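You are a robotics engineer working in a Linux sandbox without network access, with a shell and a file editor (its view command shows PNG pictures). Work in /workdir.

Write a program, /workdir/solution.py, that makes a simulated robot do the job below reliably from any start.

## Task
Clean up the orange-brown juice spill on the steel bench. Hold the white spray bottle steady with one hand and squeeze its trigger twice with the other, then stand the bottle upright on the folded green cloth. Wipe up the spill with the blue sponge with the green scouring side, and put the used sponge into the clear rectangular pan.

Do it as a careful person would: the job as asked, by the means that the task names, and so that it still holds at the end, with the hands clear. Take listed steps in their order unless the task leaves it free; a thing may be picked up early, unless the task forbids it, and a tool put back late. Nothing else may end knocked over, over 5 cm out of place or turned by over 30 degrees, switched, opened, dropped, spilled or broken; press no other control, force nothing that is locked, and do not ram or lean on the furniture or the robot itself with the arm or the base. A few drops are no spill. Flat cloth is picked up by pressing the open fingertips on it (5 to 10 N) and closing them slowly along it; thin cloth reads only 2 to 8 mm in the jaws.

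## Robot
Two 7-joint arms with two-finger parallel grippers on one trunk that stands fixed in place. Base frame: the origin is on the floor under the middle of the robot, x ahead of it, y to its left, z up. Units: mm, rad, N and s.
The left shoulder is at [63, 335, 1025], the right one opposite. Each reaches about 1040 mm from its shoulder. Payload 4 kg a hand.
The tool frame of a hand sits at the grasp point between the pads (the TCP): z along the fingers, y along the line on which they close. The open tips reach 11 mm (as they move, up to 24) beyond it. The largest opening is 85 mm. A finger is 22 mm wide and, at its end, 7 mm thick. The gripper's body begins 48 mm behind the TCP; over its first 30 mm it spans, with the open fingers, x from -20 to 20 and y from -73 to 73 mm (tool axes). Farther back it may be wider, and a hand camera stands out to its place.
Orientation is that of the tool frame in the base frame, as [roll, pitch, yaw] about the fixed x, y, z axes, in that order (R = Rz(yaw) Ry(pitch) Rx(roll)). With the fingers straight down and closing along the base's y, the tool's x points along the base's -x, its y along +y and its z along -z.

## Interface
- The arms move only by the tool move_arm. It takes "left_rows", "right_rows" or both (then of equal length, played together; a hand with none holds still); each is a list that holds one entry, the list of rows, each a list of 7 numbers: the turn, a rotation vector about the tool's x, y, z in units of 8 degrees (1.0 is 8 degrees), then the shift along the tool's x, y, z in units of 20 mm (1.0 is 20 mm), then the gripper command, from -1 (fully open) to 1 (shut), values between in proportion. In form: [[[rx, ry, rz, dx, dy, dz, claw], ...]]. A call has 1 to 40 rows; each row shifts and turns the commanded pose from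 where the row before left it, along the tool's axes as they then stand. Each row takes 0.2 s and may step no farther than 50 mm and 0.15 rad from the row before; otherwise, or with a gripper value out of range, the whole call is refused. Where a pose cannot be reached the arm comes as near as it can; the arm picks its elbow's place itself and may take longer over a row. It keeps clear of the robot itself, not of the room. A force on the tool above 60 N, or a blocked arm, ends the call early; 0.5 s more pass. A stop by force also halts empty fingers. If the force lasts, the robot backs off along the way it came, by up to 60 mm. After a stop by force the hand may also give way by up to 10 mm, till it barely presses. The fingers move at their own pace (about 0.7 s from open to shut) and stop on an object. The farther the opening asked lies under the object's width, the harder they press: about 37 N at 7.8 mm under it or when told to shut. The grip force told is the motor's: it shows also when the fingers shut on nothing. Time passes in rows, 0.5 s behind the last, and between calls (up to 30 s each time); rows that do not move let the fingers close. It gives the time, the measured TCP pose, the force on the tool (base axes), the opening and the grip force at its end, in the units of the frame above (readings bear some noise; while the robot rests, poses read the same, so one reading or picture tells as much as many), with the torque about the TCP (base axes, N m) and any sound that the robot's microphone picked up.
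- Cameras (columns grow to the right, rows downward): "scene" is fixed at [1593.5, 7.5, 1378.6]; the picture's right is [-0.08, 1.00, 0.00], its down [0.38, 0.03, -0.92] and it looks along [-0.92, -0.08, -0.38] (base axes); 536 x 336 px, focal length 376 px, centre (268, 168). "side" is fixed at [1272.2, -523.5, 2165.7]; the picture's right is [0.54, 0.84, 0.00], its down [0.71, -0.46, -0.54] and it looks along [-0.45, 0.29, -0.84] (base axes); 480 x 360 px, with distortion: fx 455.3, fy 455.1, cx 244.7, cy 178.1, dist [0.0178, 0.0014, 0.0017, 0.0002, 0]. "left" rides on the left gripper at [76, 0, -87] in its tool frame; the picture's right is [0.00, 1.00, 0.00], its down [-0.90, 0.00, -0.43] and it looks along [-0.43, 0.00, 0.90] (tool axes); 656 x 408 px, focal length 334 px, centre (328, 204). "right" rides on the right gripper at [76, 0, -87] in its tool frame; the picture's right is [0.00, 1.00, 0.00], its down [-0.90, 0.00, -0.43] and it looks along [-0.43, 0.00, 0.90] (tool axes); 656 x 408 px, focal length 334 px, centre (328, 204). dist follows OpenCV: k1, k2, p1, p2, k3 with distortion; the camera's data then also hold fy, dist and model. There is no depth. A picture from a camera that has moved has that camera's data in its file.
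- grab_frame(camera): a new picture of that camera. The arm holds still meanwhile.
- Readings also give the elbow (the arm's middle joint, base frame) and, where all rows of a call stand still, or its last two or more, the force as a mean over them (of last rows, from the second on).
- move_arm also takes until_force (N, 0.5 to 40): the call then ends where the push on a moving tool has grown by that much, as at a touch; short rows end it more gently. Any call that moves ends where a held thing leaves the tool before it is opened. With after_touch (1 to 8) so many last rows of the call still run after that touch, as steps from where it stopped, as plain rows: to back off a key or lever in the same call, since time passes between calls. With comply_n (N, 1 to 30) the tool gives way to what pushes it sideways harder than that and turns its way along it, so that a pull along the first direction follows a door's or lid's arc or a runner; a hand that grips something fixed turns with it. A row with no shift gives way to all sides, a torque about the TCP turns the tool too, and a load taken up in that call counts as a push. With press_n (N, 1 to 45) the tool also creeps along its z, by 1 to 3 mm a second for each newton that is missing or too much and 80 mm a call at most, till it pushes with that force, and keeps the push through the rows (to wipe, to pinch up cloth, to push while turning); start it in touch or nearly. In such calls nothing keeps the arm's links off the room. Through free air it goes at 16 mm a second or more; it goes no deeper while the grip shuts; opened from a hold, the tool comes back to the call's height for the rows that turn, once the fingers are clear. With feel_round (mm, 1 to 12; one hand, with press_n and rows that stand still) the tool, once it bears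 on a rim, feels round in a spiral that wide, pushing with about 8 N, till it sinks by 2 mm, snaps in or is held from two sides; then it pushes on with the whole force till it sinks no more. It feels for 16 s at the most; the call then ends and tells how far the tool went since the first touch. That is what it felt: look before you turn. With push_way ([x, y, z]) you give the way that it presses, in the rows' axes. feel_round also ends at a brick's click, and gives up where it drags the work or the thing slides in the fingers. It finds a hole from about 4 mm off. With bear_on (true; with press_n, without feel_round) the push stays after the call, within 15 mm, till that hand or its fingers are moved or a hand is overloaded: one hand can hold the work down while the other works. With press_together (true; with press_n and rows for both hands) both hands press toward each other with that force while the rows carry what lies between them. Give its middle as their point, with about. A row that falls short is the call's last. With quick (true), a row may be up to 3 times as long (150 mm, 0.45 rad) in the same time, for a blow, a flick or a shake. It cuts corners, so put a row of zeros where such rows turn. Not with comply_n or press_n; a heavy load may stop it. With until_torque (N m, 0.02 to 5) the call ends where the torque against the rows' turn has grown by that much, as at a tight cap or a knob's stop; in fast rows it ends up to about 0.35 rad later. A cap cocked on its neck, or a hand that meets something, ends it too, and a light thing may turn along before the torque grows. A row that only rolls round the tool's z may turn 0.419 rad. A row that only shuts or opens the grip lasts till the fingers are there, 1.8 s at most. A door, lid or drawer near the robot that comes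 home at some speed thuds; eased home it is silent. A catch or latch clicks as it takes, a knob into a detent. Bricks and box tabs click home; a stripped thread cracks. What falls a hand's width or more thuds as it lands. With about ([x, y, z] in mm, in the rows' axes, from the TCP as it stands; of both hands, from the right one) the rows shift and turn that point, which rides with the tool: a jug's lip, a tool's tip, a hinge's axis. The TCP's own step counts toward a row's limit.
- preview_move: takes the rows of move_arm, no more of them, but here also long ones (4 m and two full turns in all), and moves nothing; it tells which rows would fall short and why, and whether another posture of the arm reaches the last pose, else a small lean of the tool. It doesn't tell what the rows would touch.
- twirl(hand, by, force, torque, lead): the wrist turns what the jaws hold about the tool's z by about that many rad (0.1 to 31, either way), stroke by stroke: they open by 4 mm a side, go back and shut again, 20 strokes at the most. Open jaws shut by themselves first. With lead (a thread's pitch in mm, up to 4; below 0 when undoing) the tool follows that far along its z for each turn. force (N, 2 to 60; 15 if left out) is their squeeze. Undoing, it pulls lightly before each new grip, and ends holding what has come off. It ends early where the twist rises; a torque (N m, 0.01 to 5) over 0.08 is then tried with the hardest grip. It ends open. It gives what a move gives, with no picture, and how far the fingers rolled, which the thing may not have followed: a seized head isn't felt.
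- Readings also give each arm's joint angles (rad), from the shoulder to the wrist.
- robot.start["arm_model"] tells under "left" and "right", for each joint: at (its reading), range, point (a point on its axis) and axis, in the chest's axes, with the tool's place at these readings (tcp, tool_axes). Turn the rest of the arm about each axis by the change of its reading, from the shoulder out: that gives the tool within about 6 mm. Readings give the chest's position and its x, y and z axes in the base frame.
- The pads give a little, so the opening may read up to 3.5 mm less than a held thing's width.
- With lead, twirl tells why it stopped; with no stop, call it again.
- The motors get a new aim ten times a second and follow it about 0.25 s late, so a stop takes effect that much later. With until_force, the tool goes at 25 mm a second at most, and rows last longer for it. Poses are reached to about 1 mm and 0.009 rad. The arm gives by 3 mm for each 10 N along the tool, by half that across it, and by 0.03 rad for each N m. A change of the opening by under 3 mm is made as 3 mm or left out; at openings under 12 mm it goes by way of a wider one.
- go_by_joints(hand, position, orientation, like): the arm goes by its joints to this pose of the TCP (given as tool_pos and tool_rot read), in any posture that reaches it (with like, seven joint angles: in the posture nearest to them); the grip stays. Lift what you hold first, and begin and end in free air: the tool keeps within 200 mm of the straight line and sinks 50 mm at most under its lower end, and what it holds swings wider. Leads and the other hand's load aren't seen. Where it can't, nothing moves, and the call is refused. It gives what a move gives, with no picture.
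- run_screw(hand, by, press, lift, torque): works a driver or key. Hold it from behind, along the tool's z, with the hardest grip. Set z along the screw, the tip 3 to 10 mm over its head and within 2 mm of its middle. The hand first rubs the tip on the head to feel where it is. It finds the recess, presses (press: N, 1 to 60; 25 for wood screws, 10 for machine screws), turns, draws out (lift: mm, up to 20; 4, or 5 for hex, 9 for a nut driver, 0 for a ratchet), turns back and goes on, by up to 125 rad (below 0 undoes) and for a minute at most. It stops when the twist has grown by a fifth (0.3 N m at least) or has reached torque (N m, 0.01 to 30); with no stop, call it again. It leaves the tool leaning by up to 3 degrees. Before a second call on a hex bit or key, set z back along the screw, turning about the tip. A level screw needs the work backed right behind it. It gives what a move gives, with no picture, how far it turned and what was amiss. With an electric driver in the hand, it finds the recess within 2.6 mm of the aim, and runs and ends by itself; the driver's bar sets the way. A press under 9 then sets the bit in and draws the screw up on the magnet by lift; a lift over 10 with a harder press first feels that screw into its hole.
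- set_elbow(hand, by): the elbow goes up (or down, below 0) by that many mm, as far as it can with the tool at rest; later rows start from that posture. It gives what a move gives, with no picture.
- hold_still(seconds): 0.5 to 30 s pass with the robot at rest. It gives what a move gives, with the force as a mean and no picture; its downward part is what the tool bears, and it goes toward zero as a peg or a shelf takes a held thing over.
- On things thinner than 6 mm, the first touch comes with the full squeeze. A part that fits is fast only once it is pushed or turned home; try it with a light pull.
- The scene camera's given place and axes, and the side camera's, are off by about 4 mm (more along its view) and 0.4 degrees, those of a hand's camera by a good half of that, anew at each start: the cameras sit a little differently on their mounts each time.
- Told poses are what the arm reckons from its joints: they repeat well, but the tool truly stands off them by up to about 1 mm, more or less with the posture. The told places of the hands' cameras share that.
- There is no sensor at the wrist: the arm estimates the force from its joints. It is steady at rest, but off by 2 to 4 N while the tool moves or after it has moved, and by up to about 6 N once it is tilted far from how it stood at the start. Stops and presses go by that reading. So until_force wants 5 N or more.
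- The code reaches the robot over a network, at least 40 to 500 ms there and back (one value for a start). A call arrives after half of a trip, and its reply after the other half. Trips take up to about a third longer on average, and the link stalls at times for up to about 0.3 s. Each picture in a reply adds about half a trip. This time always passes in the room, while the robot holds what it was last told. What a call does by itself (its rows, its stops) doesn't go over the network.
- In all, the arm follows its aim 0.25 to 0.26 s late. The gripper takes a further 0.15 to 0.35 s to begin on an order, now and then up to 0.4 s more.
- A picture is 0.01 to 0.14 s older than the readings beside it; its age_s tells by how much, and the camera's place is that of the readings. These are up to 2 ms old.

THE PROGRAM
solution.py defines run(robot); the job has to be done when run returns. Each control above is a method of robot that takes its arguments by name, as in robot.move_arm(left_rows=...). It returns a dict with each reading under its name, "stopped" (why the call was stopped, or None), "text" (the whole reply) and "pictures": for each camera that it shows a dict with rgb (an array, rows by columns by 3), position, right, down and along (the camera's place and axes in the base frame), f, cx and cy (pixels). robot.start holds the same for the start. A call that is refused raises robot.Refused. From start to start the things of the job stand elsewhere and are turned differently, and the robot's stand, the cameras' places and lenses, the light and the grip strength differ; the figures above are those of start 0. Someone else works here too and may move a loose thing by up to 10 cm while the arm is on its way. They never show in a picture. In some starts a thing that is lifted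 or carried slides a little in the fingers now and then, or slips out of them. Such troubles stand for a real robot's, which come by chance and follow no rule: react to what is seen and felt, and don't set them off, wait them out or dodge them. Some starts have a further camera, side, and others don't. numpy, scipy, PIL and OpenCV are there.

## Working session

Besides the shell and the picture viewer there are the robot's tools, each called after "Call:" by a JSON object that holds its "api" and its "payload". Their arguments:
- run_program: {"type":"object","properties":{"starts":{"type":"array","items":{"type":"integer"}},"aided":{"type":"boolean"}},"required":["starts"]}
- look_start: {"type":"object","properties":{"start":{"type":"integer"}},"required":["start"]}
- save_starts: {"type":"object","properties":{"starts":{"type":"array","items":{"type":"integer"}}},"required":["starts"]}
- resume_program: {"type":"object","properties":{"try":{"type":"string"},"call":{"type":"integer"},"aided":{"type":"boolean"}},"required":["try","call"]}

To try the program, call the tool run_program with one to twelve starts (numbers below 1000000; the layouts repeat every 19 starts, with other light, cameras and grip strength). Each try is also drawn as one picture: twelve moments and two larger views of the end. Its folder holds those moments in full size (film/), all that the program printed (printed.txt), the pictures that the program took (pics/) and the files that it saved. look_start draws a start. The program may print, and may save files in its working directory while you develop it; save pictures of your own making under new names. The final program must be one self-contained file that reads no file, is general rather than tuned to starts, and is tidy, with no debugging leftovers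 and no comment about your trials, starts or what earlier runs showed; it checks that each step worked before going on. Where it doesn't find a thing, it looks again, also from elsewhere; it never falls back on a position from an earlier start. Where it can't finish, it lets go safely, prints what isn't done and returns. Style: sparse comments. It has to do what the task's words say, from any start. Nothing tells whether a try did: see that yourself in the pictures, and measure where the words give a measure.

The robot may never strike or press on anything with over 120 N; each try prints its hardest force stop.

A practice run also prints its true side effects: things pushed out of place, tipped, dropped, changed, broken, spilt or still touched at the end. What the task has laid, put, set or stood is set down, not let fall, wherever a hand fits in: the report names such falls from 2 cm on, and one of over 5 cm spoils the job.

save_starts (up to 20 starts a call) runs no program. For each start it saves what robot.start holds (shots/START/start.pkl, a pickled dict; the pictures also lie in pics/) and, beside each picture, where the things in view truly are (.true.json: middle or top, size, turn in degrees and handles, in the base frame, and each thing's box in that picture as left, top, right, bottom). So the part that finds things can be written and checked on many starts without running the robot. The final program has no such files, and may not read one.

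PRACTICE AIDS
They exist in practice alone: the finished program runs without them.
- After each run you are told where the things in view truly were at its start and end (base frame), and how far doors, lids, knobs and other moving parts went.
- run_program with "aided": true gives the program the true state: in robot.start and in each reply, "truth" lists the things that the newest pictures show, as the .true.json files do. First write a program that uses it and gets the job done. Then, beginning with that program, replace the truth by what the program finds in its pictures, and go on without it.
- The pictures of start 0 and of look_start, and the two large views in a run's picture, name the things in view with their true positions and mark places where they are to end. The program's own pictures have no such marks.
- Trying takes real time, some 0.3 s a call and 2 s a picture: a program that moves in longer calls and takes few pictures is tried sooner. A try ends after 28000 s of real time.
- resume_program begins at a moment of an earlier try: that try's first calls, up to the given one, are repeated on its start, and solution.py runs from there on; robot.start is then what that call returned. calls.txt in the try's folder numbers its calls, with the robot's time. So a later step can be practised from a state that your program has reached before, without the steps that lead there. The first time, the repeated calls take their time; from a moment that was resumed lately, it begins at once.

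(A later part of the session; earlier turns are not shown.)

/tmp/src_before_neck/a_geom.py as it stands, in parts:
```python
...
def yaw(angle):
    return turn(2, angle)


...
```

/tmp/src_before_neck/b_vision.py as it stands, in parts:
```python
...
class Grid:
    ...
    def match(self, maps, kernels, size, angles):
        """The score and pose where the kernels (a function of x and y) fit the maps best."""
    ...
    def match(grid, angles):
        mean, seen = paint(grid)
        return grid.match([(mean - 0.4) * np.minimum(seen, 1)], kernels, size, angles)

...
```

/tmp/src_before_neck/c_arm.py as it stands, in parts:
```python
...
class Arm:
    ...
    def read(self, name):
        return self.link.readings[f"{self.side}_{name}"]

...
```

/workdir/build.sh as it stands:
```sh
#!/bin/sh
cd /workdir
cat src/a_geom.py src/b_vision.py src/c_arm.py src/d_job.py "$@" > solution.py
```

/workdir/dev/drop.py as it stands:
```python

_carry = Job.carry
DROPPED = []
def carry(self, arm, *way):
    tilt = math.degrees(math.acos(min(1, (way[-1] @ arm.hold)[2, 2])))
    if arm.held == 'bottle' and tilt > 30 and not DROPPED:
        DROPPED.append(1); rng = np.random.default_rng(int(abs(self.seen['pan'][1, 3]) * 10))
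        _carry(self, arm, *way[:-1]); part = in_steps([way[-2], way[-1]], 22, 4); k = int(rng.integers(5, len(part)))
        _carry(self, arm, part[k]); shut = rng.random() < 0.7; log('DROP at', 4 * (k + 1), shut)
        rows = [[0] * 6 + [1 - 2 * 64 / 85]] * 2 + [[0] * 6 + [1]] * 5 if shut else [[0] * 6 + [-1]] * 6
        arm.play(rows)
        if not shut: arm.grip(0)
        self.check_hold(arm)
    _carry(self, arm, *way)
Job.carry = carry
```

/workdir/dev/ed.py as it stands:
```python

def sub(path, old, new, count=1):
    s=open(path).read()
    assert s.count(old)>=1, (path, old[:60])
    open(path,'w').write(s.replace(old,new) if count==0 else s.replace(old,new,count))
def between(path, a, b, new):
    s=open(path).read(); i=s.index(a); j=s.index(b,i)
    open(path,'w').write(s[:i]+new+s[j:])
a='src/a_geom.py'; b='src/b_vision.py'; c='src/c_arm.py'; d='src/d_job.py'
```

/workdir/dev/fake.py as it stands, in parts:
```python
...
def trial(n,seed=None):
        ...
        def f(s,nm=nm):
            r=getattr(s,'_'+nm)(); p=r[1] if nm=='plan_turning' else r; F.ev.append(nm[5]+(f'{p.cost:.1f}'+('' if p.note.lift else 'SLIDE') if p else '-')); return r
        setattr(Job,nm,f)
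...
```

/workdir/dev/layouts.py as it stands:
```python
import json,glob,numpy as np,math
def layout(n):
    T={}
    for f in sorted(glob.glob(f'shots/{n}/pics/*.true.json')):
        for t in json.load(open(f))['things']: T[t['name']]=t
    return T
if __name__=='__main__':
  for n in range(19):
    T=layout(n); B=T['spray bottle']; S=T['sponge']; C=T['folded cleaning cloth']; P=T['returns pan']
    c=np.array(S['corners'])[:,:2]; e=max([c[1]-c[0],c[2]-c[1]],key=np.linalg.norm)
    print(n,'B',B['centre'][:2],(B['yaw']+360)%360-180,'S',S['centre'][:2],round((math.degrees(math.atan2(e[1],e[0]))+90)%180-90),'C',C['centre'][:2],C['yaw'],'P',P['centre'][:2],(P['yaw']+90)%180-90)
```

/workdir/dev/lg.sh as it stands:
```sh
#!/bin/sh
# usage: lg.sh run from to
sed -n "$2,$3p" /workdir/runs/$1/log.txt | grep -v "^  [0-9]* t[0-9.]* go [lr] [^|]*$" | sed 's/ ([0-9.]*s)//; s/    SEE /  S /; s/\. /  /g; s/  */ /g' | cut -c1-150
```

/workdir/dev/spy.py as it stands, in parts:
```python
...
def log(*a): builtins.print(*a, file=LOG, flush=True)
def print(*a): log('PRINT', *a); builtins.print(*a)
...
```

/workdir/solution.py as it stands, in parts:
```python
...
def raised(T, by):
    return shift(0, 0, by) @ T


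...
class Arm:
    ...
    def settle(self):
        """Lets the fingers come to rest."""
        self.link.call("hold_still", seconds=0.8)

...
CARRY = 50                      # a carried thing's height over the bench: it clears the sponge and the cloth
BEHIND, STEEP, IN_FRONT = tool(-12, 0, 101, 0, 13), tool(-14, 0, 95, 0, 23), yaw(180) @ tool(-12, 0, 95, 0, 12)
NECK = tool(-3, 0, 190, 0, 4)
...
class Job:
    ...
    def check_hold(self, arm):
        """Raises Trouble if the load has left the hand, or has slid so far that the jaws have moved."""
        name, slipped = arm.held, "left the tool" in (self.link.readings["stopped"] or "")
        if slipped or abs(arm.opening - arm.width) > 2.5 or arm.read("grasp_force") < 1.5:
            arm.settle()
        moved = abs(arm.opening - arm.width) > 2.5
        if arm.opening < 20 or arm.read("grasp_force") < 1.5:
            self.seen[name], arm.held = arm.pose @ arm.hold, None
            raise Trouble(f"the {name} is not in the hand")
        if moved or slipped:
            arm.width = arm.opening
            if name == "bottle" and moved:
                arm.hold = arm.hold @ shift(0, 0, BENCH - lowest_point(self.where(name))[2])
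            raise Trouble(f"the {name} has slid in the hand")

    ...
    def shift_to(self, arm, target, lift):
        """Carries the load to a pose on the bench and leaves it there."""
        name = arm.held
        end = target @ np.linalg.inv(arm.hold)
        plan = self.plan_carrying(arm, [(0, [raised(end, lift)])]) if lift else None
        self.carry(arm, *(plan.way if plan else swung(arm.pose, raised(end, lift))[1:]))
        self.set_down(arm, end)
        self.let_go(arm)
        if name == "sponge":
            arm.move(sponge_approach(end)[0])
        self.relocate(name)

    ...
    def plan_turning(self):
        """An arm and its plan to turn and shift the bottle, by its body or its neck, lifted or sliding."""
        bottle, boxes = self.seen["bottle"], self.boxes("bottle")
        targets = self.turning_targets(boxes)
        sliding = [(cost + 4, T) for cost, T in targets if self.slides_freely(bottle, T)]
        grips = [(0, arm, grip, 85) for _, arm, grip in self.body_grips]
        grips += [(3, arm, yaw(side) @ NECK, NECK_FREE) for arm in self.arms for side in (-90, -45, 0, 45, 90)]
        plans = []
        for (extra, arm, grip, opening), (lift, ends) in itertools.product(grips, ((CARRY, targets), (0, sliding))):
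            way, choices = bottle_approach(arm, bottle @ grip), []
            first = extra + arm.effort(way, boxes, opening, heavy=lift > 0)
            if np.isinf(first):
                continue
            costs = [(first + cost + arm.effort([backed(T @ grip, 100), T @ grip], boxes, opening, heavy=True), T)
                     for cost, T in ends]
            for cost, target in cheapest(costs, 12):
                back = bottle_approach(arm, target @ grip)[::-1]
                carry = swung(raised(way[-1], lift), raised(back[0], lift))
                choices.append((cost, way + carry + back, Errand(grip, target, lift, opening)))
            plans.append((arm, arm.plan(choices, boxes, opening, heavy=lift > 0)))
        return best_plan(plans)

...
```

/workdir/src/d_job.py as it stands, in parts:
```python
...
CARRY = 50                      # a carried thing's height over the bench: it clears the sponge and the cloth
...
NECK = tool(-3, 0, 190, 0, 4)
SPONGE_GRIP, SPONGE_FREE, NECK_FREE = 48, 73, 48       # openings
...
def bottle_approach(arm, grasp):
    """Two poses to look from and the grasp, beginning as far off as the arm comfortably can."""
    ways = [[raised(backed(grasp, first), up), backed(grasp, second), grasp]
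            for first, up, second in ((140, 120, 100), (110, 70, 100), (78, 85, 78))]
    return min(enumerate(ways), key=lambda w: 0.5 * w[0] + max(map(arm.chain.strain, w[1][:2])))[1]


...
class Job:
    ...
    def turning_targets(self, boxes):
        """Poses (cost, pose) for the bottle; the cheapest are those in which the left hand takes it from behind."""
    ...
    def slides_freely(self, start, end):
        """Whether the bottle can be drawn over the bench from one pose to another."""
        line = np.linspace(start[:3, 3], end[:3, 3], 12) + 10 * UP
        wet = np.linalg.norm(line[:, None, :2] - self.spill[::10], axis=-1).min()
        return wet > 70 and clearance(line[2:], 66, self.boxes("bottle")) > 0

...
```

View /workdir/runs/029_start10/film.png

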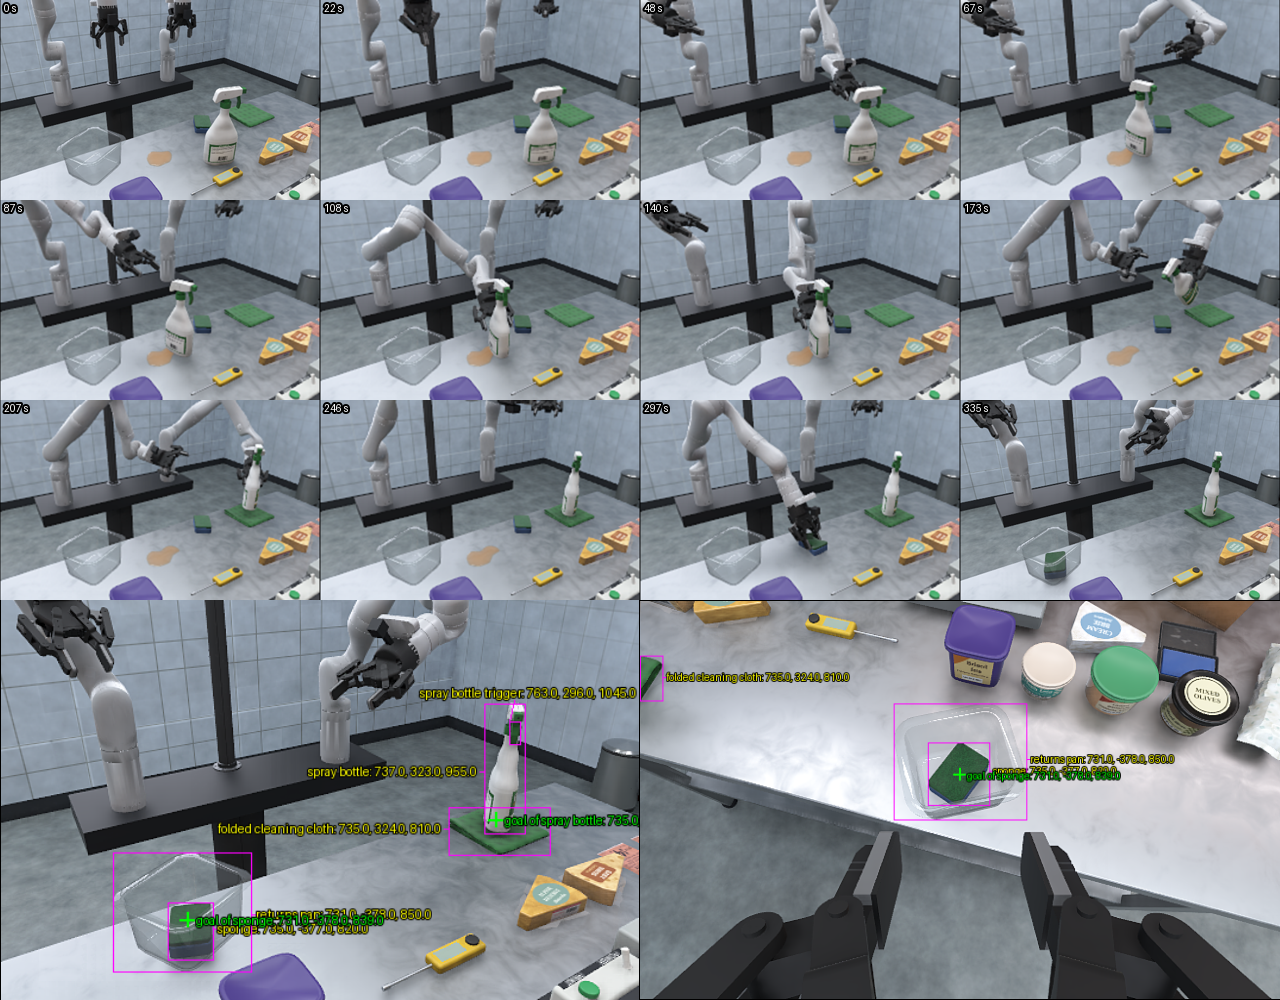

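```bash
cd /workdir && python3 - <<'E'
exec(open('dev/ed.py').read())
between(d,'        """An arm and its plan to turn and shift the bottle, by its body','            way, choices = bottle_approach(arm, bottle @ grip), []',
'''        """An arm and its plan to turn and shift the bottle: lifted by its body or its neck, or slid by its body."""
        bottle, boxes = self.seen["bottle"], self.boxes("bottle")
        targets = self.turning_targets(boxes)
        sliding = [(cost + 4, T) for cost, T in targets if self.slides_freely(bottle, T)]
        styles = [(0, arm, grip, 85, lift, ends)
                  for _, arm, grip in self.body_grips for lift, ends in ((CARRY, targets), (0, sliding))]
        styles += [(3, arm, yaw(side) @ NECK, NECK_FREE, CARRY, targets)
                   for arm in self.arms for side in (-90, -45, 0, 45, 90)]
        plans = []
        for extra, arm, grip, opening, lift, ends in styles:
''')
E
timeout 570 python3 dev/fake.py 10 | cut -c1-260; for s in 5 6 12; do echo == $s; dev/lg.sh 029_start$s 14 36 | grep -v "  S \| S "; done; grep -c PRINT runs/029_start*/log.txt
```

```text
10/None b(905,-2,67) s(709,83,147) c(735,324,-89) p(731,-378,118) cpu6 t200  
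      s-; t13.2SLIDE; r takes bottle h67; put bottle [781.  -58.  796.7] 0; s2.9; l takes bottle h0; put bottle [735. 324. 818.] -45; skew-15 cant-0 lean34; r takes sponge h-18; put sponge [ 731.  -378.   810.4] -10
1 of 1
== 5
> plan_spraying
 plan cost None
> plan_turning
 plan cost 4.8
> take left bottle
 13 t40.4 mo1 l [ 471 380 1199] F[ 2 3 -2] w48.3 g0.0 
 18 t53.5 mo9 l [654 371 997] F[1 3 1] w48.3 g0.0 
 21 t56.9 mo7 l [730 431 990] F[1 2 2] w48.3 g0.2 
 22 t59.5 mo1 l [730 432 990] F[2 1 2] w30.3 g38.9 
 23 t61.5 mo7 l [ 730 432 1039] F[ 0 2 -6] w30.3 g38.3 | bottle [732 437 984] y-52 t0 lev1324 
> shift_to left
 24 t69.6 mo34 l [ 731 436 1040] F[ 0 3 -12] w30.3 g38.9 | bottle [736 437 985] y-119 t0 lev1420 
> set_down left
 25 t73.1 mo15 l [730 435 991] F[ 1 2 -4] w30.3 g38.1 | bottle [735 435 935] y-119 t0 lev1446 row 15 (left hand): TOUCH
> let_go left
== 6
> plan_spraying
 plan cost None
> plan_turning
 plan cost 7.5
> take left bottle
 13 t45.9 mo1 l [ 471 379 1199] F[ 1 -4 3] w48.8 g0.1 
 20 t64.2 mo9 l [602 132 998] F[ 0 -3 -1] w48.8 g0.1 
 23 t67.7 mo7 l [657 217 990] F[ 2 -2 -1] w48.8 g0.0 
 24 t69.8 mo1 l [657 216 990] F[ 2 -2 -2] w30.4 g38.6 
 25 t72.1 mo7 l [ 656 217 1039] F[ 0 -2 -7] w30.4 g38.4 | bottle [655 221 984] y-30 t0 lev1376 
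> shift_to left
 26 t81.1 mo40 l [ 709 190 1040] F[ 0 -3 -7] w30.4 g38.6 | bottle [713 192 985] y-109 t0 lev1275 
 27 t85.1 mo12 l [ 718 182 1041] F[ 0 -4 -7] w30.4 g39.5 | bottle [722 181 986] y-133 t0 lev1389 
== 12
> plan_spraying
 plan cost None
> plan_turning
 plan cost 5.1
 13 t40.8 mo4 r [ 470 -380 1199] F[-1 1 -1] w0.0 g26.5 
> take left bottle
 14 t42.3 mo1 l [ 470 380 1199] F[-2 1 -2] w48.1 g0.0 
 21 t59.1 mo9 l [637 138 998] F[-1 0 -2] w48.1 g0.1 
 24 t62.0 mo7 l [726 184 990] F[-2 2 0] w48.1 g0.0 
 25 t63.4 mo1 l [726 183 991] F[-1 0 0] w30.3 g32.8 
 26 t65.5 mo7 l [ 726 184 1039] F[ 0 1 -9] w30.3 g32.8 | bottle [727 187 983] y-63 t0 lev1396 
> shift_to left
 27 t73.7 mo38 l [ 760 193 1041] F[ 1 -1 -12] w30.3 g32.4 | bottle [763 193 985] y-136 t0 lev1464 
runs/029_start10/log.txt:1
runs/029_start12/log.txt:1
runs/029_start4/log.txt:1
runs/029_start5/log.txt:1
runs/029_start6/log.txt:1
```

```bash
cd /workdir && timeout 578 python3 dev/fake.py r 0 76 2>&1 | cut -c1-260
```

```text
10/10 b(985,-23,121) s(640,77,90) c(735,324,-152) p(731,-378,29) cpu2 t45 ['Trouble: the bottle is out of reach.', 'Trouble: the bottle is out of reach.', 'Trouble: the bottle is out of reach.', 'Not done: squeezing the trigger twice; standing the bottle on th
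      s-; t-; s-; t-; s-; t-
10/29 b(905,-2,-106) s(709,85,-71) c(718,340,-165) p(731,-378,68) cpu1 t45 ['Trouble: the bottle is out of reach.', 'Trouble: the bottle is out of reach.', 'Trouble: the bottle is out of reach.', 'Not done: squeezing the trigger twice; standing the bottle on t
      s-; t-; s-; t-; s-; t-
6/44 b(685,248,139) s(720,-81,-49) c(725,437,-37) p(834,-593,-98) cpu8 t185 ['Trouble: the spill or the pan is out of reach.', 'Trouble: the spill or the pan is out of reach.', 'Not done: wiping up the spill; putting the sponge into the pan.', 'Not done: wipin
      s-; t6.4; l takes bottleNECK h49; put bottle [759.7 219.5 798. ] 45; s2.8; l takes bottle h45; put bottle [725.  437.  817.1] -45
10/48 b(905,-2,-108) s(709,83,98) c(735,324,-171) p(733,-370,-71) cpu1 t45 ['Trouble: the bottle is out of reach.', 'Trouble: the bottle is out of reach.', 'Trouble: the bottle is out of reach.', 'Not done: squeezing the trigger twice; standing the bottle on t
      s-; t-; s-; t-; s-; t-
15/72 b(710,-45,73) s(617,-230,-161) c(662,345,74) p(759,-346,154) cpu13 t195  {'pan': (-0.17, 155)}
      s-; t2.0; r takes bottle h73; put bottle [768. -26. 798.] 15; s2.8; l takes bottle h15; put bottle [662. 345. 818.] -45; skew0 cant-0 lean20; r takes sponge h19; put sponge [ 759.  -346.   802.3] 20
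71 of 76
```

```bash
cd /workdir && python3 - <<'E'
exec(open('dev/ed.py').read())
sub(d,'lifted by its body or its neck, or slid by its body."""','by its body or its neck, lifted or sliding."""')
sub(d,'''        styles += [(3, arm, yaw(side) @ NECK, NECK_FREE, CARRY, targets)
                   for arm in self.arms for side in (-90, -45, 0, 45, 90)]
''','''        styles += [(extra, arm, yaw(side) @ NECK, NECK_FREE, lift, ends) for arm in self.arms
                   for side in range(-90, 91, 45) for extra, lift, ends in ((3, CARRY, targets), (15, SKIM, sliding))]
''')
sub(d,'heavy=lift > 0','heavy=lift == CARRY',0)
sub(d,'[(0, [raised(end, lift)])]) if lift else None','[(0, [raised(end, lift)])]) if lift > SKIM else None')
sub(d,'''BEHIND, STEEP''','''SKIM = 6                        # drawn by its neck, the bottle tips unless the hand bears most of its weight
BEHIND, STEEP''')
E
sed -i "s/('' if p.note.lift else 'SLIDE')/('' if p.note.lift>10 else 'SLIDE')/" dev/fake.py
python3 dev/fake.py s 10 29 48 | cut -c1-250
./build.sh dev/spy.py; sed -i 's/(15, SKIM, sliding)/(3, SKIM, sliding)/' solution.py; grep -n "SKIM" solution.py
```

```text
10/10 b(985,-23,121) s(640,77,90) c(735,324,-152) p(731,-378,29) cpu16 t250  
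      s-; t27.4SLIDE; r takes bottleNECK h31; put bottle [741. -58. 798.] 60; s-; t1.8; r takes bottle h60; put bottle [741. -58. 798.] 0; s2.6; l takes bottle h0; put bottle [735. 324. 818.] -45; skew0 cant0 lean27; r takes sponge h90; put sponge [ 
10/29 b(905,-2,-106) s(709,85,-71) c(718,340,-165) p(731,-378,68) cpu6 t203  
      s-; t21.3SLIDE; l takes bottleNECK h-16; put bottle [701. -58. 798.] -90; s1.0; l takes bottle h-90; put bottle [717.5 340.2 818. ] -45; skew15 cant0 lean34; r takes sponge h94; put sponge [ 731.  -378.   806.4] 20
10/48 b(905,-2,-108) s(709,83,98) c(735,324,-171) p(733,-370,-71) cpu6 t203  
      s-; t21.4SLIDE; l takes bottleNECK h-18; put bottle [701.  -58.  799.6] -90; s0.9; l takes bottle h-90; put bottle [735. 324. 818.] -45; skew15 cant0 lean34; r takes sponge h83; put sponge [ 733.1 -369.7  810.4] -20
3 of 3
995:SKIM = 6                        # drawn by its neck, the bottle tips unless the hand bears most of its weight
1307:        plan = self.plan_carrying(arm, [(0, [raised(end, lift)])]) if lift > SKIM else None
1383:                   for side in range(-90, 91, 45) for extra, lift, ends in ((3, CARRY, targets), (3, SKIM, sliding))]
```

Call:
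{"api": "run_program", "payload": {"starts": [10,29], "aided": true}}

```text
start 10: the program ran to its end; ended at 275 s after 119 calls; force stops 0; side effects: none; picture: runs/030_start10/film.png
truly, at the start (base frame, mm): spray bottle middle [905.0, -2.0, 935.0], turned -113.0 degrees; spray bottle trigger middle [919.0, 32.0, 1025.0], turned to -0.0 degrees (shut 0.0, open 20.0); folded cleaning cloth middle [735.0, 324.0, 810.0], turned -89.0 degrees; sponge middle [709.0, 83.0, 816.0]; returns pan middle [731.0, -378.0, 850.0], turned 118.0 degrees
truly, at the end (base frame, mm): spray bottle middle [737.0, 322.0, 955.0], turned 134.0 degrees; spray bottle trigger middle [762.0, 296.0, 1045.0], turned to -0.0 degrees (shut 0.0, open 20.0); folded cleaning cloth middle [735.0, 324.0, 810.0], turned -89.0 degrees; sponge middle [732.0, -378.0, 820.0]; returns pan middle [731.0, -378.0, 850.0], turned 118.0 degrees
truly, parts that move: spray bottle trigger turns from 0 (shut) to 20 (open) degrees: -0 at the start, -0 to 20 on the way, -0 at the end; thermometer button slides from 0 (shut) to 3 (open) mm: -0 at the start, -0 to -0 on the way, -0 at the end; printer switch turns from -22 (shut) to 22 (open) degrees: -22 at the start, -22 to -22 on the way, -22 at the end; print button slides from 0 (shut) to 3 (open) mm: -0 at the start, -0 to -0 on the way, -0 at the end; printer lid turns from 0 (shut) to 80 (open) degrees: -0 at the start, -0 to -0 on the way, -0 at the end; deli scale tare button slides from 0 (shut) to 2 (open) mm: -0 at the start, -0 to -0 on the way, -0 at the end; sealer switch turns from -22 (shut) to 22 (open) degrees: -22 at the start, -22 to -22 on the way, -22 at the end
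The job is done.

start 29: the program ran to its end; ended at 353 s after 150 calls; force stops 0; side effects: none; picture: runs/030_start29/film.png
truly, at the start (base frame, mm): spray bottle middle [905.0, -2.0, 935.0], turned -113.0 degrees; spray bottle trigger middle [919.0, 32.0, 1025.0], turned to -0.0 degrees (shut 0.0, open 20.0); folded cleaning cloth middle [735.0, 324.0, 810.0], turned -89.0 degrees; sponge middle [709.0, 83.0, 816.0]; returns pan middle [731.0, -378.0, 850.0], turned 118.0 degrees
truly, at the end (base frame, mm): spray bottle middle [737.0, 320.0, 955.0], turned 134.0 degrees; spray bottle trigger middle [762.0, 293.0, 1045.0], turned to -0.0 degrees (shut 0.0, open 20.0); folded cleaning cloth middle [735.0, 324.0, 810.0], turned -89.0 degrees; sponge middle [737.0, -379.0, 820.0]; returns pan middle [731.0, -378.0, 850.0], turned 118.0 degrees
truly, parts that move: spray bottle trigger turns from 0 (shut) to 20 (open) degrees: -0 at the start, -0 to 20 on the way, -0 at the end; thermometer button slides from 0 (shut) to 3 (open) mm: -0 at the start, -0 to -0 on the way, -0 at the end; printer switch turns from -22 (shut) to 22 (open) degrees: -22 at the start, -22 to -22 on the way, -22 at the end; print button slides from 0 (shut) to 3 (open) mm: -0 at the start, -0 to -0 on the way, -0 at the end; printer lid turns from 0 (shut) to 80 (open) degrees: -0 at the start, -0 to -0 on the way, -0 at the end; deli scale tare button slides from 0 (shut) to 2 (open) mm: -0 at the start, -0 to -0 on the way, -0 at the end; sealer switch turns from -22 (shut) to 22 (open) degrees: -22 at the start, -22 to -22 on the way, -22 at the end
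Trouble: the bottle has slid in the hand.
The job is done.
```

```bash
cd /workdir; for s in 10 29; do echo == $s; dev/lg.sh 030_start$s 14 75 | grep -v " S "; done
```

```text
== 10
> plan_spraying
 plan cost None
> plan_turning
 plan cost 9.4
 11 t35.8 mo1 r [ 470 -380 1200] F[-2 -3 -3] w0.0 g30.5 
> take left bottle
 12 t37.3 mo1 l [ 470 379 1199] F[-1 1 -2] w48.1 g0.0 
 17 t49.6 mo9 l [807 34 996] F[ 0 1 -2] w48.1 g0.1 
 20 t53.1 mo7 l [899 -4 990] F[ 0 3 -1] w48.1 g0.0 
 21 t55.1 mo1 l [899 -3 991] F[1 4 0] w30.4 g38.5 
 22 t56.0 mo1 l [899 -4 991] F[ 0 3 -6] w30.4 g38.7 lev1863 
 23 t57.0 mo1 l [898 -4 991] F[ 0 2 -8] w30.4 g38.8 lev1862 
> shift_to left
 24 t63.8 mo26 l [ 769 -47 1005] F[ 0 3 -7] w30.4 g38.6 | bottle [774 -52 949] y-165 t1 lev1738 
 25 t64.9 mo2 l [768 -48 997] F[ 0 3 -7] w30.4 g38.8 | bottle [772 -52 941] y-165 t1 lev1739 
> set_down left
 26 t66.9 mo5 l [768 -48 991] F[ 0 2 -3] w30.4 g38.1 | bottle [772 -52 935] y-165 t1 lev1742 row 5 (left hand): TOUCH
> let_go left
 27 t69.4 mo1 l [768 -48 990] F[0 2 0] w48.8 g0.0 | bottle [773 -54 935] y-165 t0 lev1742 
 28 t73.0 mo14 l [ 732 87 1120] F[0 1 1] w48.8 g0.0 
 31 t77.9 mo12 l [ 471 380 1200] F[ 0 3 -1] w48.8 g0.0 
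> plan_spraying
 plan cost 4.3
 32 t80.3 mo2 r [ 470 -380 1200] F[-2 -2 -3] w0.0 g31.1 
> take left bottle
 33 t82.6 mo1 l [ 471 380 1200] F[ 0 3 -1] w85.1 g0.0 
 !! refused go_by_joints was refused: it found no way there; nothing moved
 41 t100.6 mo9 l [663 -84 923] F[ 0 2 -3] w85.1 g0.1 
 44 t104.0 mo7 l [756 -59 901] F[ 0 0 -2] w85.1 g0.0 
 45 t106.1 mo1 l [756 -59 901] F[ 0 0 -1] w56.0 g38.7 
 46 t108.2 mo7 l [755 -59 950] F[-1 0 -9] w56.0 g39.6 | bottle [772 -53 984] y-164 t0 lev1744 
> spray
 47 t117.2 mo40 l [712 219 956] F[ 1 3 -8] w56.0 g38.6 | bottle [722 205 989] y121 t0 lev1423 
 48 t124.6 mo33 l [687 210 969] F[ 0 2 -8] w56.0 g38.4 | bottle [697 175 980] y104 t45 lev1504 
 49 t126.4 mo1 r [ 470 -381 1200] F[-2 -2 -2] w85.1 g0.1 
 54 t140.4 mo4 r [ 624 101 1022] F[-3 -4 -4] w85.1 g0.1 
 56 t143.0 mo7 r [ 710 125 1020] F[-3 -3 -3] w85.1 g0.0 
> squeeze
 57 t147.8 mo12 r [ 708 128 1024] F[-7 -3 -1] w48.1 g35.9 heard: click 
 58 t150.2 mo1 r [ 707 130 1024] F[-2 -4 -3] w76.0 g0.1 | bottle [696 177 982] y104 t42 
> squeeze
== 29
> plan_spraying
 plan cost None
> plan_turning
 plan cost 9.3
 11 t37.7 mo1 r [ 470 -379 1200] F[-4 0 -2] w0.0 g34.5 
> take left bottle
 12 t39.5 mo1 l [ 470 380 1199] F[-2 1 3] w48.8 g0.1 
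 17 t52.0 mo9 l [811 39 997] F[0 0 0] w48.8 g0.0 
 20 t55.7 mo7 l [901 -4 989] F[-2 0 1] w48.8 g0.1 
 21 t57.8 mo1 l [901 -3 989] F[-2 2 2] w30.8 g43.1 
 22 t58.8 mo1 l [901 -4 989] F[-1 0 -6] w30.8 g42.9 | bottle [904 -4 935] y-113 t0 lev1869 
 23 t59.8 mo1 l [901 -4 989] F[ 0 0 -5] w30.8 g42.6 lev1869 
> shift_to left
 24 t66.6 mo26 l [ 769 -48 1008] F[-2 1 -5] w30.8 g42.8 | bottle [772 -51 954] y-164 t1 lev1733 
 25 t67.8 mo2 l [767 -48 997] F[-3 2 -6] w30.8 g42.3 | bottle [770 -51 943] y-164 t1 lev1734 
> set_down left
 26 t69.8 mo5 l [767 -48 989] F[-2 2 0] w30.8 g42.9 | bottle [771 -52 935] y-165 t1 lev1739 row 5 (left hand): TOUCH
> let_go left
 27 t72.8 mo1 l [767 -48 988] F[-2 1 1] w47.5 g0.1 lev1741 
 28 t76.4 mo14 l [ 732 88 1118] F[-3 1 3] w47.5 g0.2 
 31 t80.9 mo12 l [ 470 379 1201] F[0 2 2] w47.5 g0.1 
> plan_spraying
 plan cost 6.7
 32 t84.0 mo2 r [ 470 -380 1200] F[-3 -1 -2] w0.0 g34.7 
> take left bottle
 33 t85.6 mo1 l [ 470 379 1201] F[0 2 3] w85.2 g0.0 
 !! refused go_by_joints was refused: it found no way there; nothing moved
 41 t104.6 mo9 l [663 -86 924] F[1 0 0] w85.2 g0.0 
 44 t108.2 mo7 l [758 -57 900] F[-1 0 -2] w85.2 g0.0 
 45 t110.7 mo1 l [758 -57 901] F[ 0 0 -2] w55.9 g42.2 
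 46 t114.1 mo7 l [758 -57 950] F[ -1 0 -10] w53.5 g42.6 | bottle [773 -52 959] y-164 t0 lev1708 
> spray
 47 t117.1 mo40 l [766 -15 956] F[-2 -2 -3] w43.9 g40.5 | bottle [776 -15 937] y-169 t7 lev1562 row 7 (left hand): the held thing left the tool
 48 t118.7 ho r [ 470 -380 1200] F[-4 0 -2] w0.0 g34.5 
PRINT Trouble: the bottle has slid in the hand.
> free_hands
> put_aside left
 49 t119.7 mo1 r [ 470 -380 1200] F[-4 0 -1] w0.0 g34.2 
 51 t122.5 mo4 l [764 -42 955] F[0 2 3] w43.9 g40.8 | bottle [774 -38 936] y-169 t3 lev1608 
 52 t123.5 mo1 l [763 -42 955] F[2 1 4] w43.9 g40.3 lev1605 
> let_go left
 53 t125.5 mo1 l [763 -42 955] F[ 0 -1 -1] w85.2 g0.0 | bottle [776 -30 935] y-169 t0 lev1605 
 54 t129.2 mo14 l [ 626 -62 1095] F[ 1 0 -3] w85.2 g0.2 
 55 t130.9 mo1 l [ 626 -62 1099] F[-1 -1 -3] w85.2 g0.1 
```

```bash
cd /workdir && cat > dev/wid.py <<'E'
import glob,re,collections
H=collections.Counter(); big=[]
for f in sorted(glob.glob('runs/0[123]*/log.txt')):
    w0={}
    for l in open(f):
        m=re.match(r'  (\d+) t\S+ (\w+) ([lr]) \[.*?\] F\[.*?\] w([\d.]+) g([\d.]+)(.*)',l)
        if not m: continue
        h,w,g=m[3],float(m[4]),float(m[5])
        kind='bottle' if g>15 and 54<w<60 else 'sponge' if 1.5<g<15 and 44<w<56 else None
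        if h not in w0:
            if kind and m[2]=='mo1': w0[h]=(w,kind)
        elif g<1.5 or w<20: w0.pop(h)
        else:
            d=abs(w-w0[h][0]); H[w0[h][1],round(d*2)/2]+=1
            if 0.9<d<3: big.append((f[5:-8],w0[h],l.strip()[:120])); w0.pop(h)
            elif d>=3: w0.pop(h)
print(sorted(H.items()))
for b in big: print(*b)
E
python3 dev/wid.py | cut -c1-600
```

```text
[(('bottle', 0.0), 1269), (('bottle', 0.5), 53), (('bottle', 1.0), 11), (('bottle', 1.5), 3), (('bottle', 2.0), 1), (('bottle', 2.5), 3), (('bottle', 3.0), 5), (('bottle', 3.5), 2), (('bottle', 4.0), 3), (('bottle', 4.5), 7), (('bottle', 5.0), 6), (('bottle', 5.5), 6), (('bottle', 6.0), 1), (('bottle', 7.0), 2), (('bottle', 7.5), 1), (('bottle', 9.0), 1), (('bottle', 9.5), 1), (('bottle', 10.0), 1), (('bottle', 10.5), 2), (('bottle', 11.0), 2), (('bottle', 12.0), 1), (('bottle', 12.5), 2), (('bottle', 15.0), 1), (('bottle', 18.0), 1), (('bottle', 20.5), 1), (('sponge', 0.0), 232), (('sponge', 
012_start0 (46.0, 'sponge') 203 t367.1 mo3 r [681 106 884] F[-2 -1  1] w44.8 g4.5 | sponge [682.0, 107.0, 860.0] yNone tNone
013_start3 (56.1, 'bottle') 548 t1129.8 mo3 r [631 215 932] F[ 0 -1 -2] w53.6 g34.9 | bottle [645 224 937] y-150 t1 lev1544
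013_start7 (56.5, 'bottle') 177 t325.1 mo3 l [669 164 935] F[-2 -3 -8] w55.4 g44.5 | bottle [672 152 945] y104 t0 lev1356
013_start7 (56.5, 'bottle') 427 t731.1 mo3 l [657 152 934] F[-2 -5 -6] w55.1 g43.9 | bottle [660 141 944] y105 t0 lev1392
013_start7 (56.5, 'bottle') 794 t1337.1 mo3 l [641 146 935] F[-1 -4 -8] w55.4 g44.5 | bottle [645 131 945] y108 t1 lev1360
013_start7 (56.5, 'bottle') 1067 t1766.6 mo3 l [633 125 933] F[ 0 -4  0] w53.6 g44.5 | bottle [636 114 937] y106 t0 lev1337
013_start8 (56.4, 'bottle') 118 t283.6 mo3 r [580 155 935] F[  0   3 -10] w55.2 g33.5 | bottle [588 167 945] y-121 t0 lev1371
013_start8 (56.4, 'bottle') 581 t1254.8 mo3 r [600 162 932] F[ 0  2 -4] w53.6 g33.5 lev1275
013_start9 (56.2, 'bottle') 476 t871.3 mo3 r [575 178 935] F[ 2  0 -8] w54.7 g35.2 | bottle [581 190 944] y-121 t0 lev1322
013_start9 (55.9, 'bottle') 831 t1503.2 mo3 r [571 184 934] F[ 0  0 -7] w54.0 g35.2 | bottle [579 201 941] y-117 t1 lev1262
017_start3 (45.6, 'sponge') 117 t264.1 mo3 r [ 733 -117  876] F[0 2 0] w44.3 g4.7 | sponge [ 737 -117  852]
017_start4 (45.1, 'sponge') 184 t387.3 mo40 r [ 739 -168  827] F[ 3 -1  6] w46.1 g6.8 | sponge [ 740 -169  815]
017_start5 (45.9, 'sponge') 112 t232.5 mo3 l [655 168 882] F[-2 -1  0] w44.9 g4.5 | sponge [655 168 857]
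020_start20 (49.6, 'sponge') 89 t155.3 mo3 r [ 658 -230  883] F[-3  1  1] w48.4 g4.1 | sponge [ 658 -228  859]
023_start53 (49.5, 'sponge') 181 t467.5 mo3 r [ 629 -175  882] F[ 1  0 -1] w48.5 g4.2 | sponge [ 631 -176  858]
027_start24 (56.0, 'bottle') 73 t154.3 mo4 r [678  97 943] F[-2 -2 -9] w54.4 g41.0 | bottle [678 114 951] y-90 t0 lev1558
028_start30 (56.2, 'bottle') 56 t148.2 mo7 l [619 134 952] F[-2  4 -7] w53.6 g33.3 | bottle [627 121 959] y121 t1 lev919
029_start6 (49.6, 'sponge') 100 t253.7 mo3 r [719 -81 882] F[-2  0 -2] w48.4 g3.7 | sponge [720 -79 858]
030_start29 (55.9, 'bottle') 46 t114.1 mo7 l [758 -57 950] F[ -1   0 -10] w53.5 g42.6 | bottle [773 -52 959] y-164 t0 lev1708
```

```bash
cd /workdir && python3 - <<'E'
exec(open('dev/ed.py').read())
sub(d,'''        if slipped or abs(arm.opening - arm.width) > 2.5 or arm.read("grasp_force") < 1.5:
            arm.settle()
        moved = abs(arm.opening - arm.width) > 2.5
''','''        give = 1.2 if name == "bottle" else 2.5
        if slipped or abs(arm.opening - arm.width) > give or arm.read("grasp_force") < 1.5:
            arm.settle()
        moved = abs(arm.opening - arm.width) > give
''')
E
cat dev/drop2.py; ./build.sh dev/spy.py dev/drop.py; python3 -c "import ast;ast.parse(open('solution.py').read())"
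```

```text
_carry = Job.carry
DROP = {}
def carry(self, arm, *way):
    rng = DROP.setdefault('rng', np.random.default_rng(int(abs(self.offsets[self.left].sum() * 1000 + self.spill.sum()))))
    DROP.setdefault('phase', rng.choice(['sponge', 'early', 'late', 'late']))
    poses = in_steps([arm.pose, *way], 8, 2)
    if arm.held == 'bottle' and len(poses) > 20 and 'done' not in DROP and (self.squeezes == 2) == (DROP['phase'] == 'late') and not (self.squeezes == 2 and len(way) == 1):
        k = int(rng.integers(2, len(poses) - 3))
        if DROP['phase'] == 'sponge':
            k = int(np.clip(np.argmin([np.linalg.norm(((T @ arm.hold) - self.seen['sponge'])[:2, 3]) for T in poses]), 2, len(poses) - 4))
        DROP['done'] = 1; log('DROP', DROP['phase'], k, len(poses), (poses[k] @ arm.hold)[:3, 3])
        poses = [arm.pose] + poses[:k + 3]
        rows = [[*np.degrees(turn_between(A, B)) / 8, *(np.linalg.inv(A) @ B)[:3, 3] / 20, arm.claw] for A, B in zip(poses, poses[1:])]
        for r in rows[-4:-1]: r[6] = 1 - 2 * 62 / 85
        if len(rows) > 30: arm.play(rows[:-30])
        arm.play(rows[-30:] + [[0] * 6 + [1]] * 2)
        self.check_hold(arm)
    _carry(self, arm, *way)
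Job.carry = carry
```

Call:
{"api": "run_program", "payload": {"starts": [65,53,38], "aided": true}}

```text
start 65: the program ran to its end; ended at 430 s after 182 calls; force stops 0; side effects: none; picture: runs/031_start65/film.png
truly, at the start (base frame, mm): spray bottle middle [585.0, 164.0, 935.0], turned 175.0 degrees; spray bottle trigger middle [622.0, 160.0, 1025.0], turned to -0.0 degrees (shut 0.0, open 20.0); folded cleaning cloth middle [684.0, 352.0, 810.0], turned 89.0 degrees; sponge middle [757.0, -74.0, 816.0]; returns pan middle [643.0, -420.0, 850.0], turned -72.0 degrees
truly, at the end (base frame, mm): spray bottle middle [685.0, 351.0, 955.0], turned 133.0 degrees; spray bottle trigger middle [710.0, 324.0, 1045.0], turned to -0.0 degrees (shut 0.0, open 20.0); folded cleaning cloth middle [684.0, 352.0, 810.0], turned 89.0 degrees; sponge middle [644.0, -422.0, 820.0]; returns pan middle [643.0, -420.0, 850.0], turned -72.0 degrees; thermometer button middle [885.0, -57.0, 819.0], slid to -0.0 (shut 0.0, open 3.0)
truly, parts that move: spray bottle trigger turns from 0 (shut) to 20 (open) degrees: -0 at the start, -0 to 20 on the way, -0 at the end; thermometer button slides from 0 (shut) to 3 (open) mm: -0 at the start, -0 to -0 on the way, -0 at the end; sealer switch turns from -22 (shut) to 22 (open) degrees: -22 at the start, -22 to -22 on the way, -22 at the end; printer switch turns from -22 (shut) to 22 (open) degrees: -22 at the start, -22 to -22 on the way, -22 at the end; print button slides from 0 (shut) to 3 (open) mm: -0 at the start, -0 to -0 on the way, -0 at the end; deli scale tare button slides from 0 (shut) to 2 (open) mm: -0 at the start, -0 to -0 on the way, -0 at the end; printer lid turns from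 0 (shut) to 80 (open) degrees: -0 at the start, -0 to -0 on the way, -0 at the end
Trouble: the bottle is not in the hand.
The job is done.

start 53: the program ran to its end; ended at 421 s after 161 calls; force stops 0; side effects: none; picture: runs/031_start53/film.png
truly, at the start (base frame, mm): spray bottle middle [698.0, -25.0, 935.0], turned -148.0 degrees; spray bottle trigger middle [729.0, -5.0, 1025.0], turned to -0.0 degrees (shut 0.0, open 20.0); folded cleaning cloth middle [662.0, 345.0, 810.0], turned 107.0 degrees; sponge middle [629.0, -174.0, 816.0]; returns pan middle [759.0, -346.0, 850.0], turned -9.0 degrees
truly, at the end (base frame, mm): spray bottle middle [660.0, 342.0, 955.0], turned 136.0 degrees; spray bottle trigger middle [686.0, 316.0, 1045.0], turned to -0.0 degrees (shut 0.0, open 20.0); folded cleaning cloth middle [662.0, 345.0, 810.0], turned 107.0 degrees; sponge middle [761.0, -348.0, 820.0]; returns pan middle [759.0, -348.0, 850.0], turned -10.0 degrees; thermometer button middle [935.0, -7.0, 819.0], slid to -0.0 (shut 0.0, open 3.0); probe thermometer middle [935.0, -86.0, 809.0], turned -90.0 degrees; fresh cut alpine reserve wedge middle [932.0, 169.0, 816.0], turned 100.0 degrees
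truly, parts that move: spray bottle trigger turns from 0 (shut) to 20 (open) degrees: -0 at the start, -0 to 20 on the way, -0 at the end; printer switch turns from -22 (shut) to 22 (open) degrees: -22 at the start, -22 to -22 on the way, -22 at the end; thermometer button slides from 0 (shut) to 3 (open) mm: -0 at the start, -0 to -0 on the way, -0 at the end; sealer switch turns from -22 (shut) to 22 (open) degrees: -22 at the start, -22 to -22 on the way, -22 at the end; print button slides from 0 (shut) to 3 (open) mm: -0 at the start, -0 to -0 on the way, -0 at the end; deli scale tare button slides from 0 (shut) to 2 (open) mm: -0 at the start, -0 to -0 on the way, -0 at the end
Trouble: the bottle is not in the hand.
The job is done.

start 38: the program ran to its end; ended at 407 s after 174 calls; force stops 0; side effects: none; picture: runs/031_start38/film.png
truly, at the start (base frame, mm): spray bottle middle [619.0, 17.0, 935.0], turned 74.0 degrees; spray bottle trigger middle [609.0, -18.0, 1025.0], turned to -0.0 degrees (shut 0.0, open 20.0); folded cleaning cloth middle [713.0, 416.0, 810.0], turned -141.0 degrees; sponge middle [662.0, 171.0, 816.0]; returns pan middle [672.0, -497.0, 850.0], turned -33.0 degrees
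truly, at the end (base frame, mm): spray bottle middle [716.0, 412.0, 955.0], turned 133.0 degrees; spray bottle trigger middle [741.0, 385.0, 1045.0], turned to -0.0 degrees (shut 0.0, open 20.0); folded cleaning cloth middle [713.0, 416.0, 810.0], turned -141.0 degrees; sponge middle [674.0, -497.0, 820.0]; returns pan middle [672.0, -497.0, 850.0], turned -33.0 degrees
truly, parts that move: spray bottle trigger turns from 0 (shut) to 20 (open) degrees: -0 at the start, -0 to 20 on the way, -0 at the end; thermometer button slides from 0 (shut) to 3 (open) mm: -0 at the start, -0 to -0 on the way, -0 at the end; sealer switch turns from -22 (shut) to 22 (open) degrees: -22 at the start, -22 to -22 on the way, -22 at the end; printer switch turns from -22 (shut) to 22 (open) degrees: -22 at the start, -22 to -22 on the way, -22 at the end; print button slides from 0 (shut) to 3 (open) mm: -0 at the start, -0 to -0 on the way, -0 at the end; deli scale tare button slides from 0 (shut) to 2 (open) mm: -0 at the start, -0 to -0 on the way, -0 at the end
Trouble: the bottle is not in the hand.
The job is done.
```

```bash
cd /workdir && for s in 65 53 38; do echo == $s; grep -n "DROP\|LYING\|right_bottle\|PRINT" runs/031_start$s/log.txt | cut -c1-190 | head -9; done; awk 'length>120' solution.py | wc -l; python3 -m pyflakes --version; python3 -m flake8 --version; python3 -m pylint --version; python3 -m black --version
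```

```text
== 65
66:DROP at 32 False
71:PRINT Trouble: the bottle is not in the hand.
86:    SEE find_fallen_bottle bottle v[14, 15, 16, 17] q0.45 LYING centre [682.2  51.7 858. ] true [683.0, 52.0, 853.0] axis -81 up [-0.07, 0.0] (11.2s)
90:> right_bottle
98:    SEE refind_bottle bottle v[18, 19] q0.57 LYING centre [681.5  53.  855. ] true [683.0, 52.0, 853.0] axis -80 up [-0.07, 0.0] (0.1s)
99:    SEE refit_bottle bottle v[14, 15, 16, 17, 18, 19] q0.47 LYING centre [682.2  52.7 857.5] true [683.0, 52.0, 853.0] axis -81 up [-0.09, 0.0] (0.3s)
152:    SEE refit_bottle bottle v[31] q0.71 LYING centre [658.9 137.9 982.4] true [660.0, 137.0, 981.0] axis -85 up [0.0, 0.71] (0.0s)
154:    SEE refit_bottle bottle v[32] q0.78 LYING centre [659.1 137.8 981.6] true [660.0, 137.0, 981.0] axis -85 up [0.0, 0.71] (0.0s)
166:    SEE refit_bottle bottle v[33] q0.73 LYING centre [658.7 139.1 983.8] true [660.0, 138.0, 982.0] axis -85 up [-0.0, 0.74] (0.0s)
== 53
36:DROP at 32 False
41:PRINT Trouble: the bottle is not in the hand.
55:    SEE find_fallen_bottle bottle v[8, 9, 10, 11] q0.48 LYING centre [734.6  83.9 852.5] true [734.0, 85.0, 853.0] axis -84 up [-0.11, 0.01] (12.0s)
59:> right_bottle
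67:    SEE refind_bottle bottle v[12, 13] q0.54 LYING centre [735.8  87.4 851.5] true [734.0, 85.0, 853.0] axis -83 up [-0.11, 0.01] (0.1s)
68:    SEE refit_bottle bottle v[8, 9, 10, 11, 12, 13] q0.48 LYING centre [734.8  85.  853.4] true [734.0, 85.0, 853.0] axis -83 up [-0.11, 0.01] (0.3s)
121:    SEE refit_bottle bottle v[25] q0.74 LYING centre [712.2 179.2 978.7] true [712.0, 179.0, 980.0] axis -85 up [-0.0, 0.72] (0.0s)
123:    SEE refit_bottle bottle v[26] q0.78 LYING centre [712.2 179.1 979.5] true [712.0, 179.0, 980.0] axis -85 up [-0.0, 0.72] (0.0s)
135:    SEE refit_bottle bottle v[27] q0.76 LYING centre [712.1 181.  982.5] true [712.0, 181.0, 982.0] axis -85 up [0.0, 0.75] (0.0s)
== 38
32:DROP at 40 False
37:PRINT Trouble: the bottle is not in the hand.
49:    SEE find_fallen_bottle bottle v[8, 9, 10, 11] q0.57 LYING centre [773.8 100.7 827.7] true [773.0, 100.0, 827.0] axis -112 up [-1.0, -0.02] (11.0s)
53:> right_bottle
59:    SEE refind_bottle bottle v[12, 13] q0.68 LYING centre [774.6 102.1 826. ] true [773.0, 100.0, 827.0] axis -112 up [-0.99, -0.03] (0.2s)
60:    SEE refit_bottle bottle v[8, 9, 10, 11, 12, 13] q0.59 LYING centre [774.2 101.1 828.2] true [773.0, 100.0, 827.0] axis -112 up [-1.0, -0.02] (0.3s)
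144:    SEE refit_bottle bottle v[31] q0.73 LYING centre [705.8 187.7 981.9] true [706.0, 186.0, 982.0] axis -85 up [0.0, 0.71] (0.0s)
146:    SEE refit_bottle bottle v[32] q0.80 LYING centre [706.  186.9 982.2] true [706.0, 186.0, 982.0] axis -85 up [0.0, 0.71] (0.0s)
158:    SEE refit_bottle bottle v[33] q0.76 LYING centre [705.8 188.9 983.6] true [706.0, 188.0, 983.0] axis -85 up [0.0, 0.74] (0.0s)
27
python3.13: No module named pyflakes
python3.13: No module named flake8
python3.13: No module named pylint
python3.13: No module named black
```

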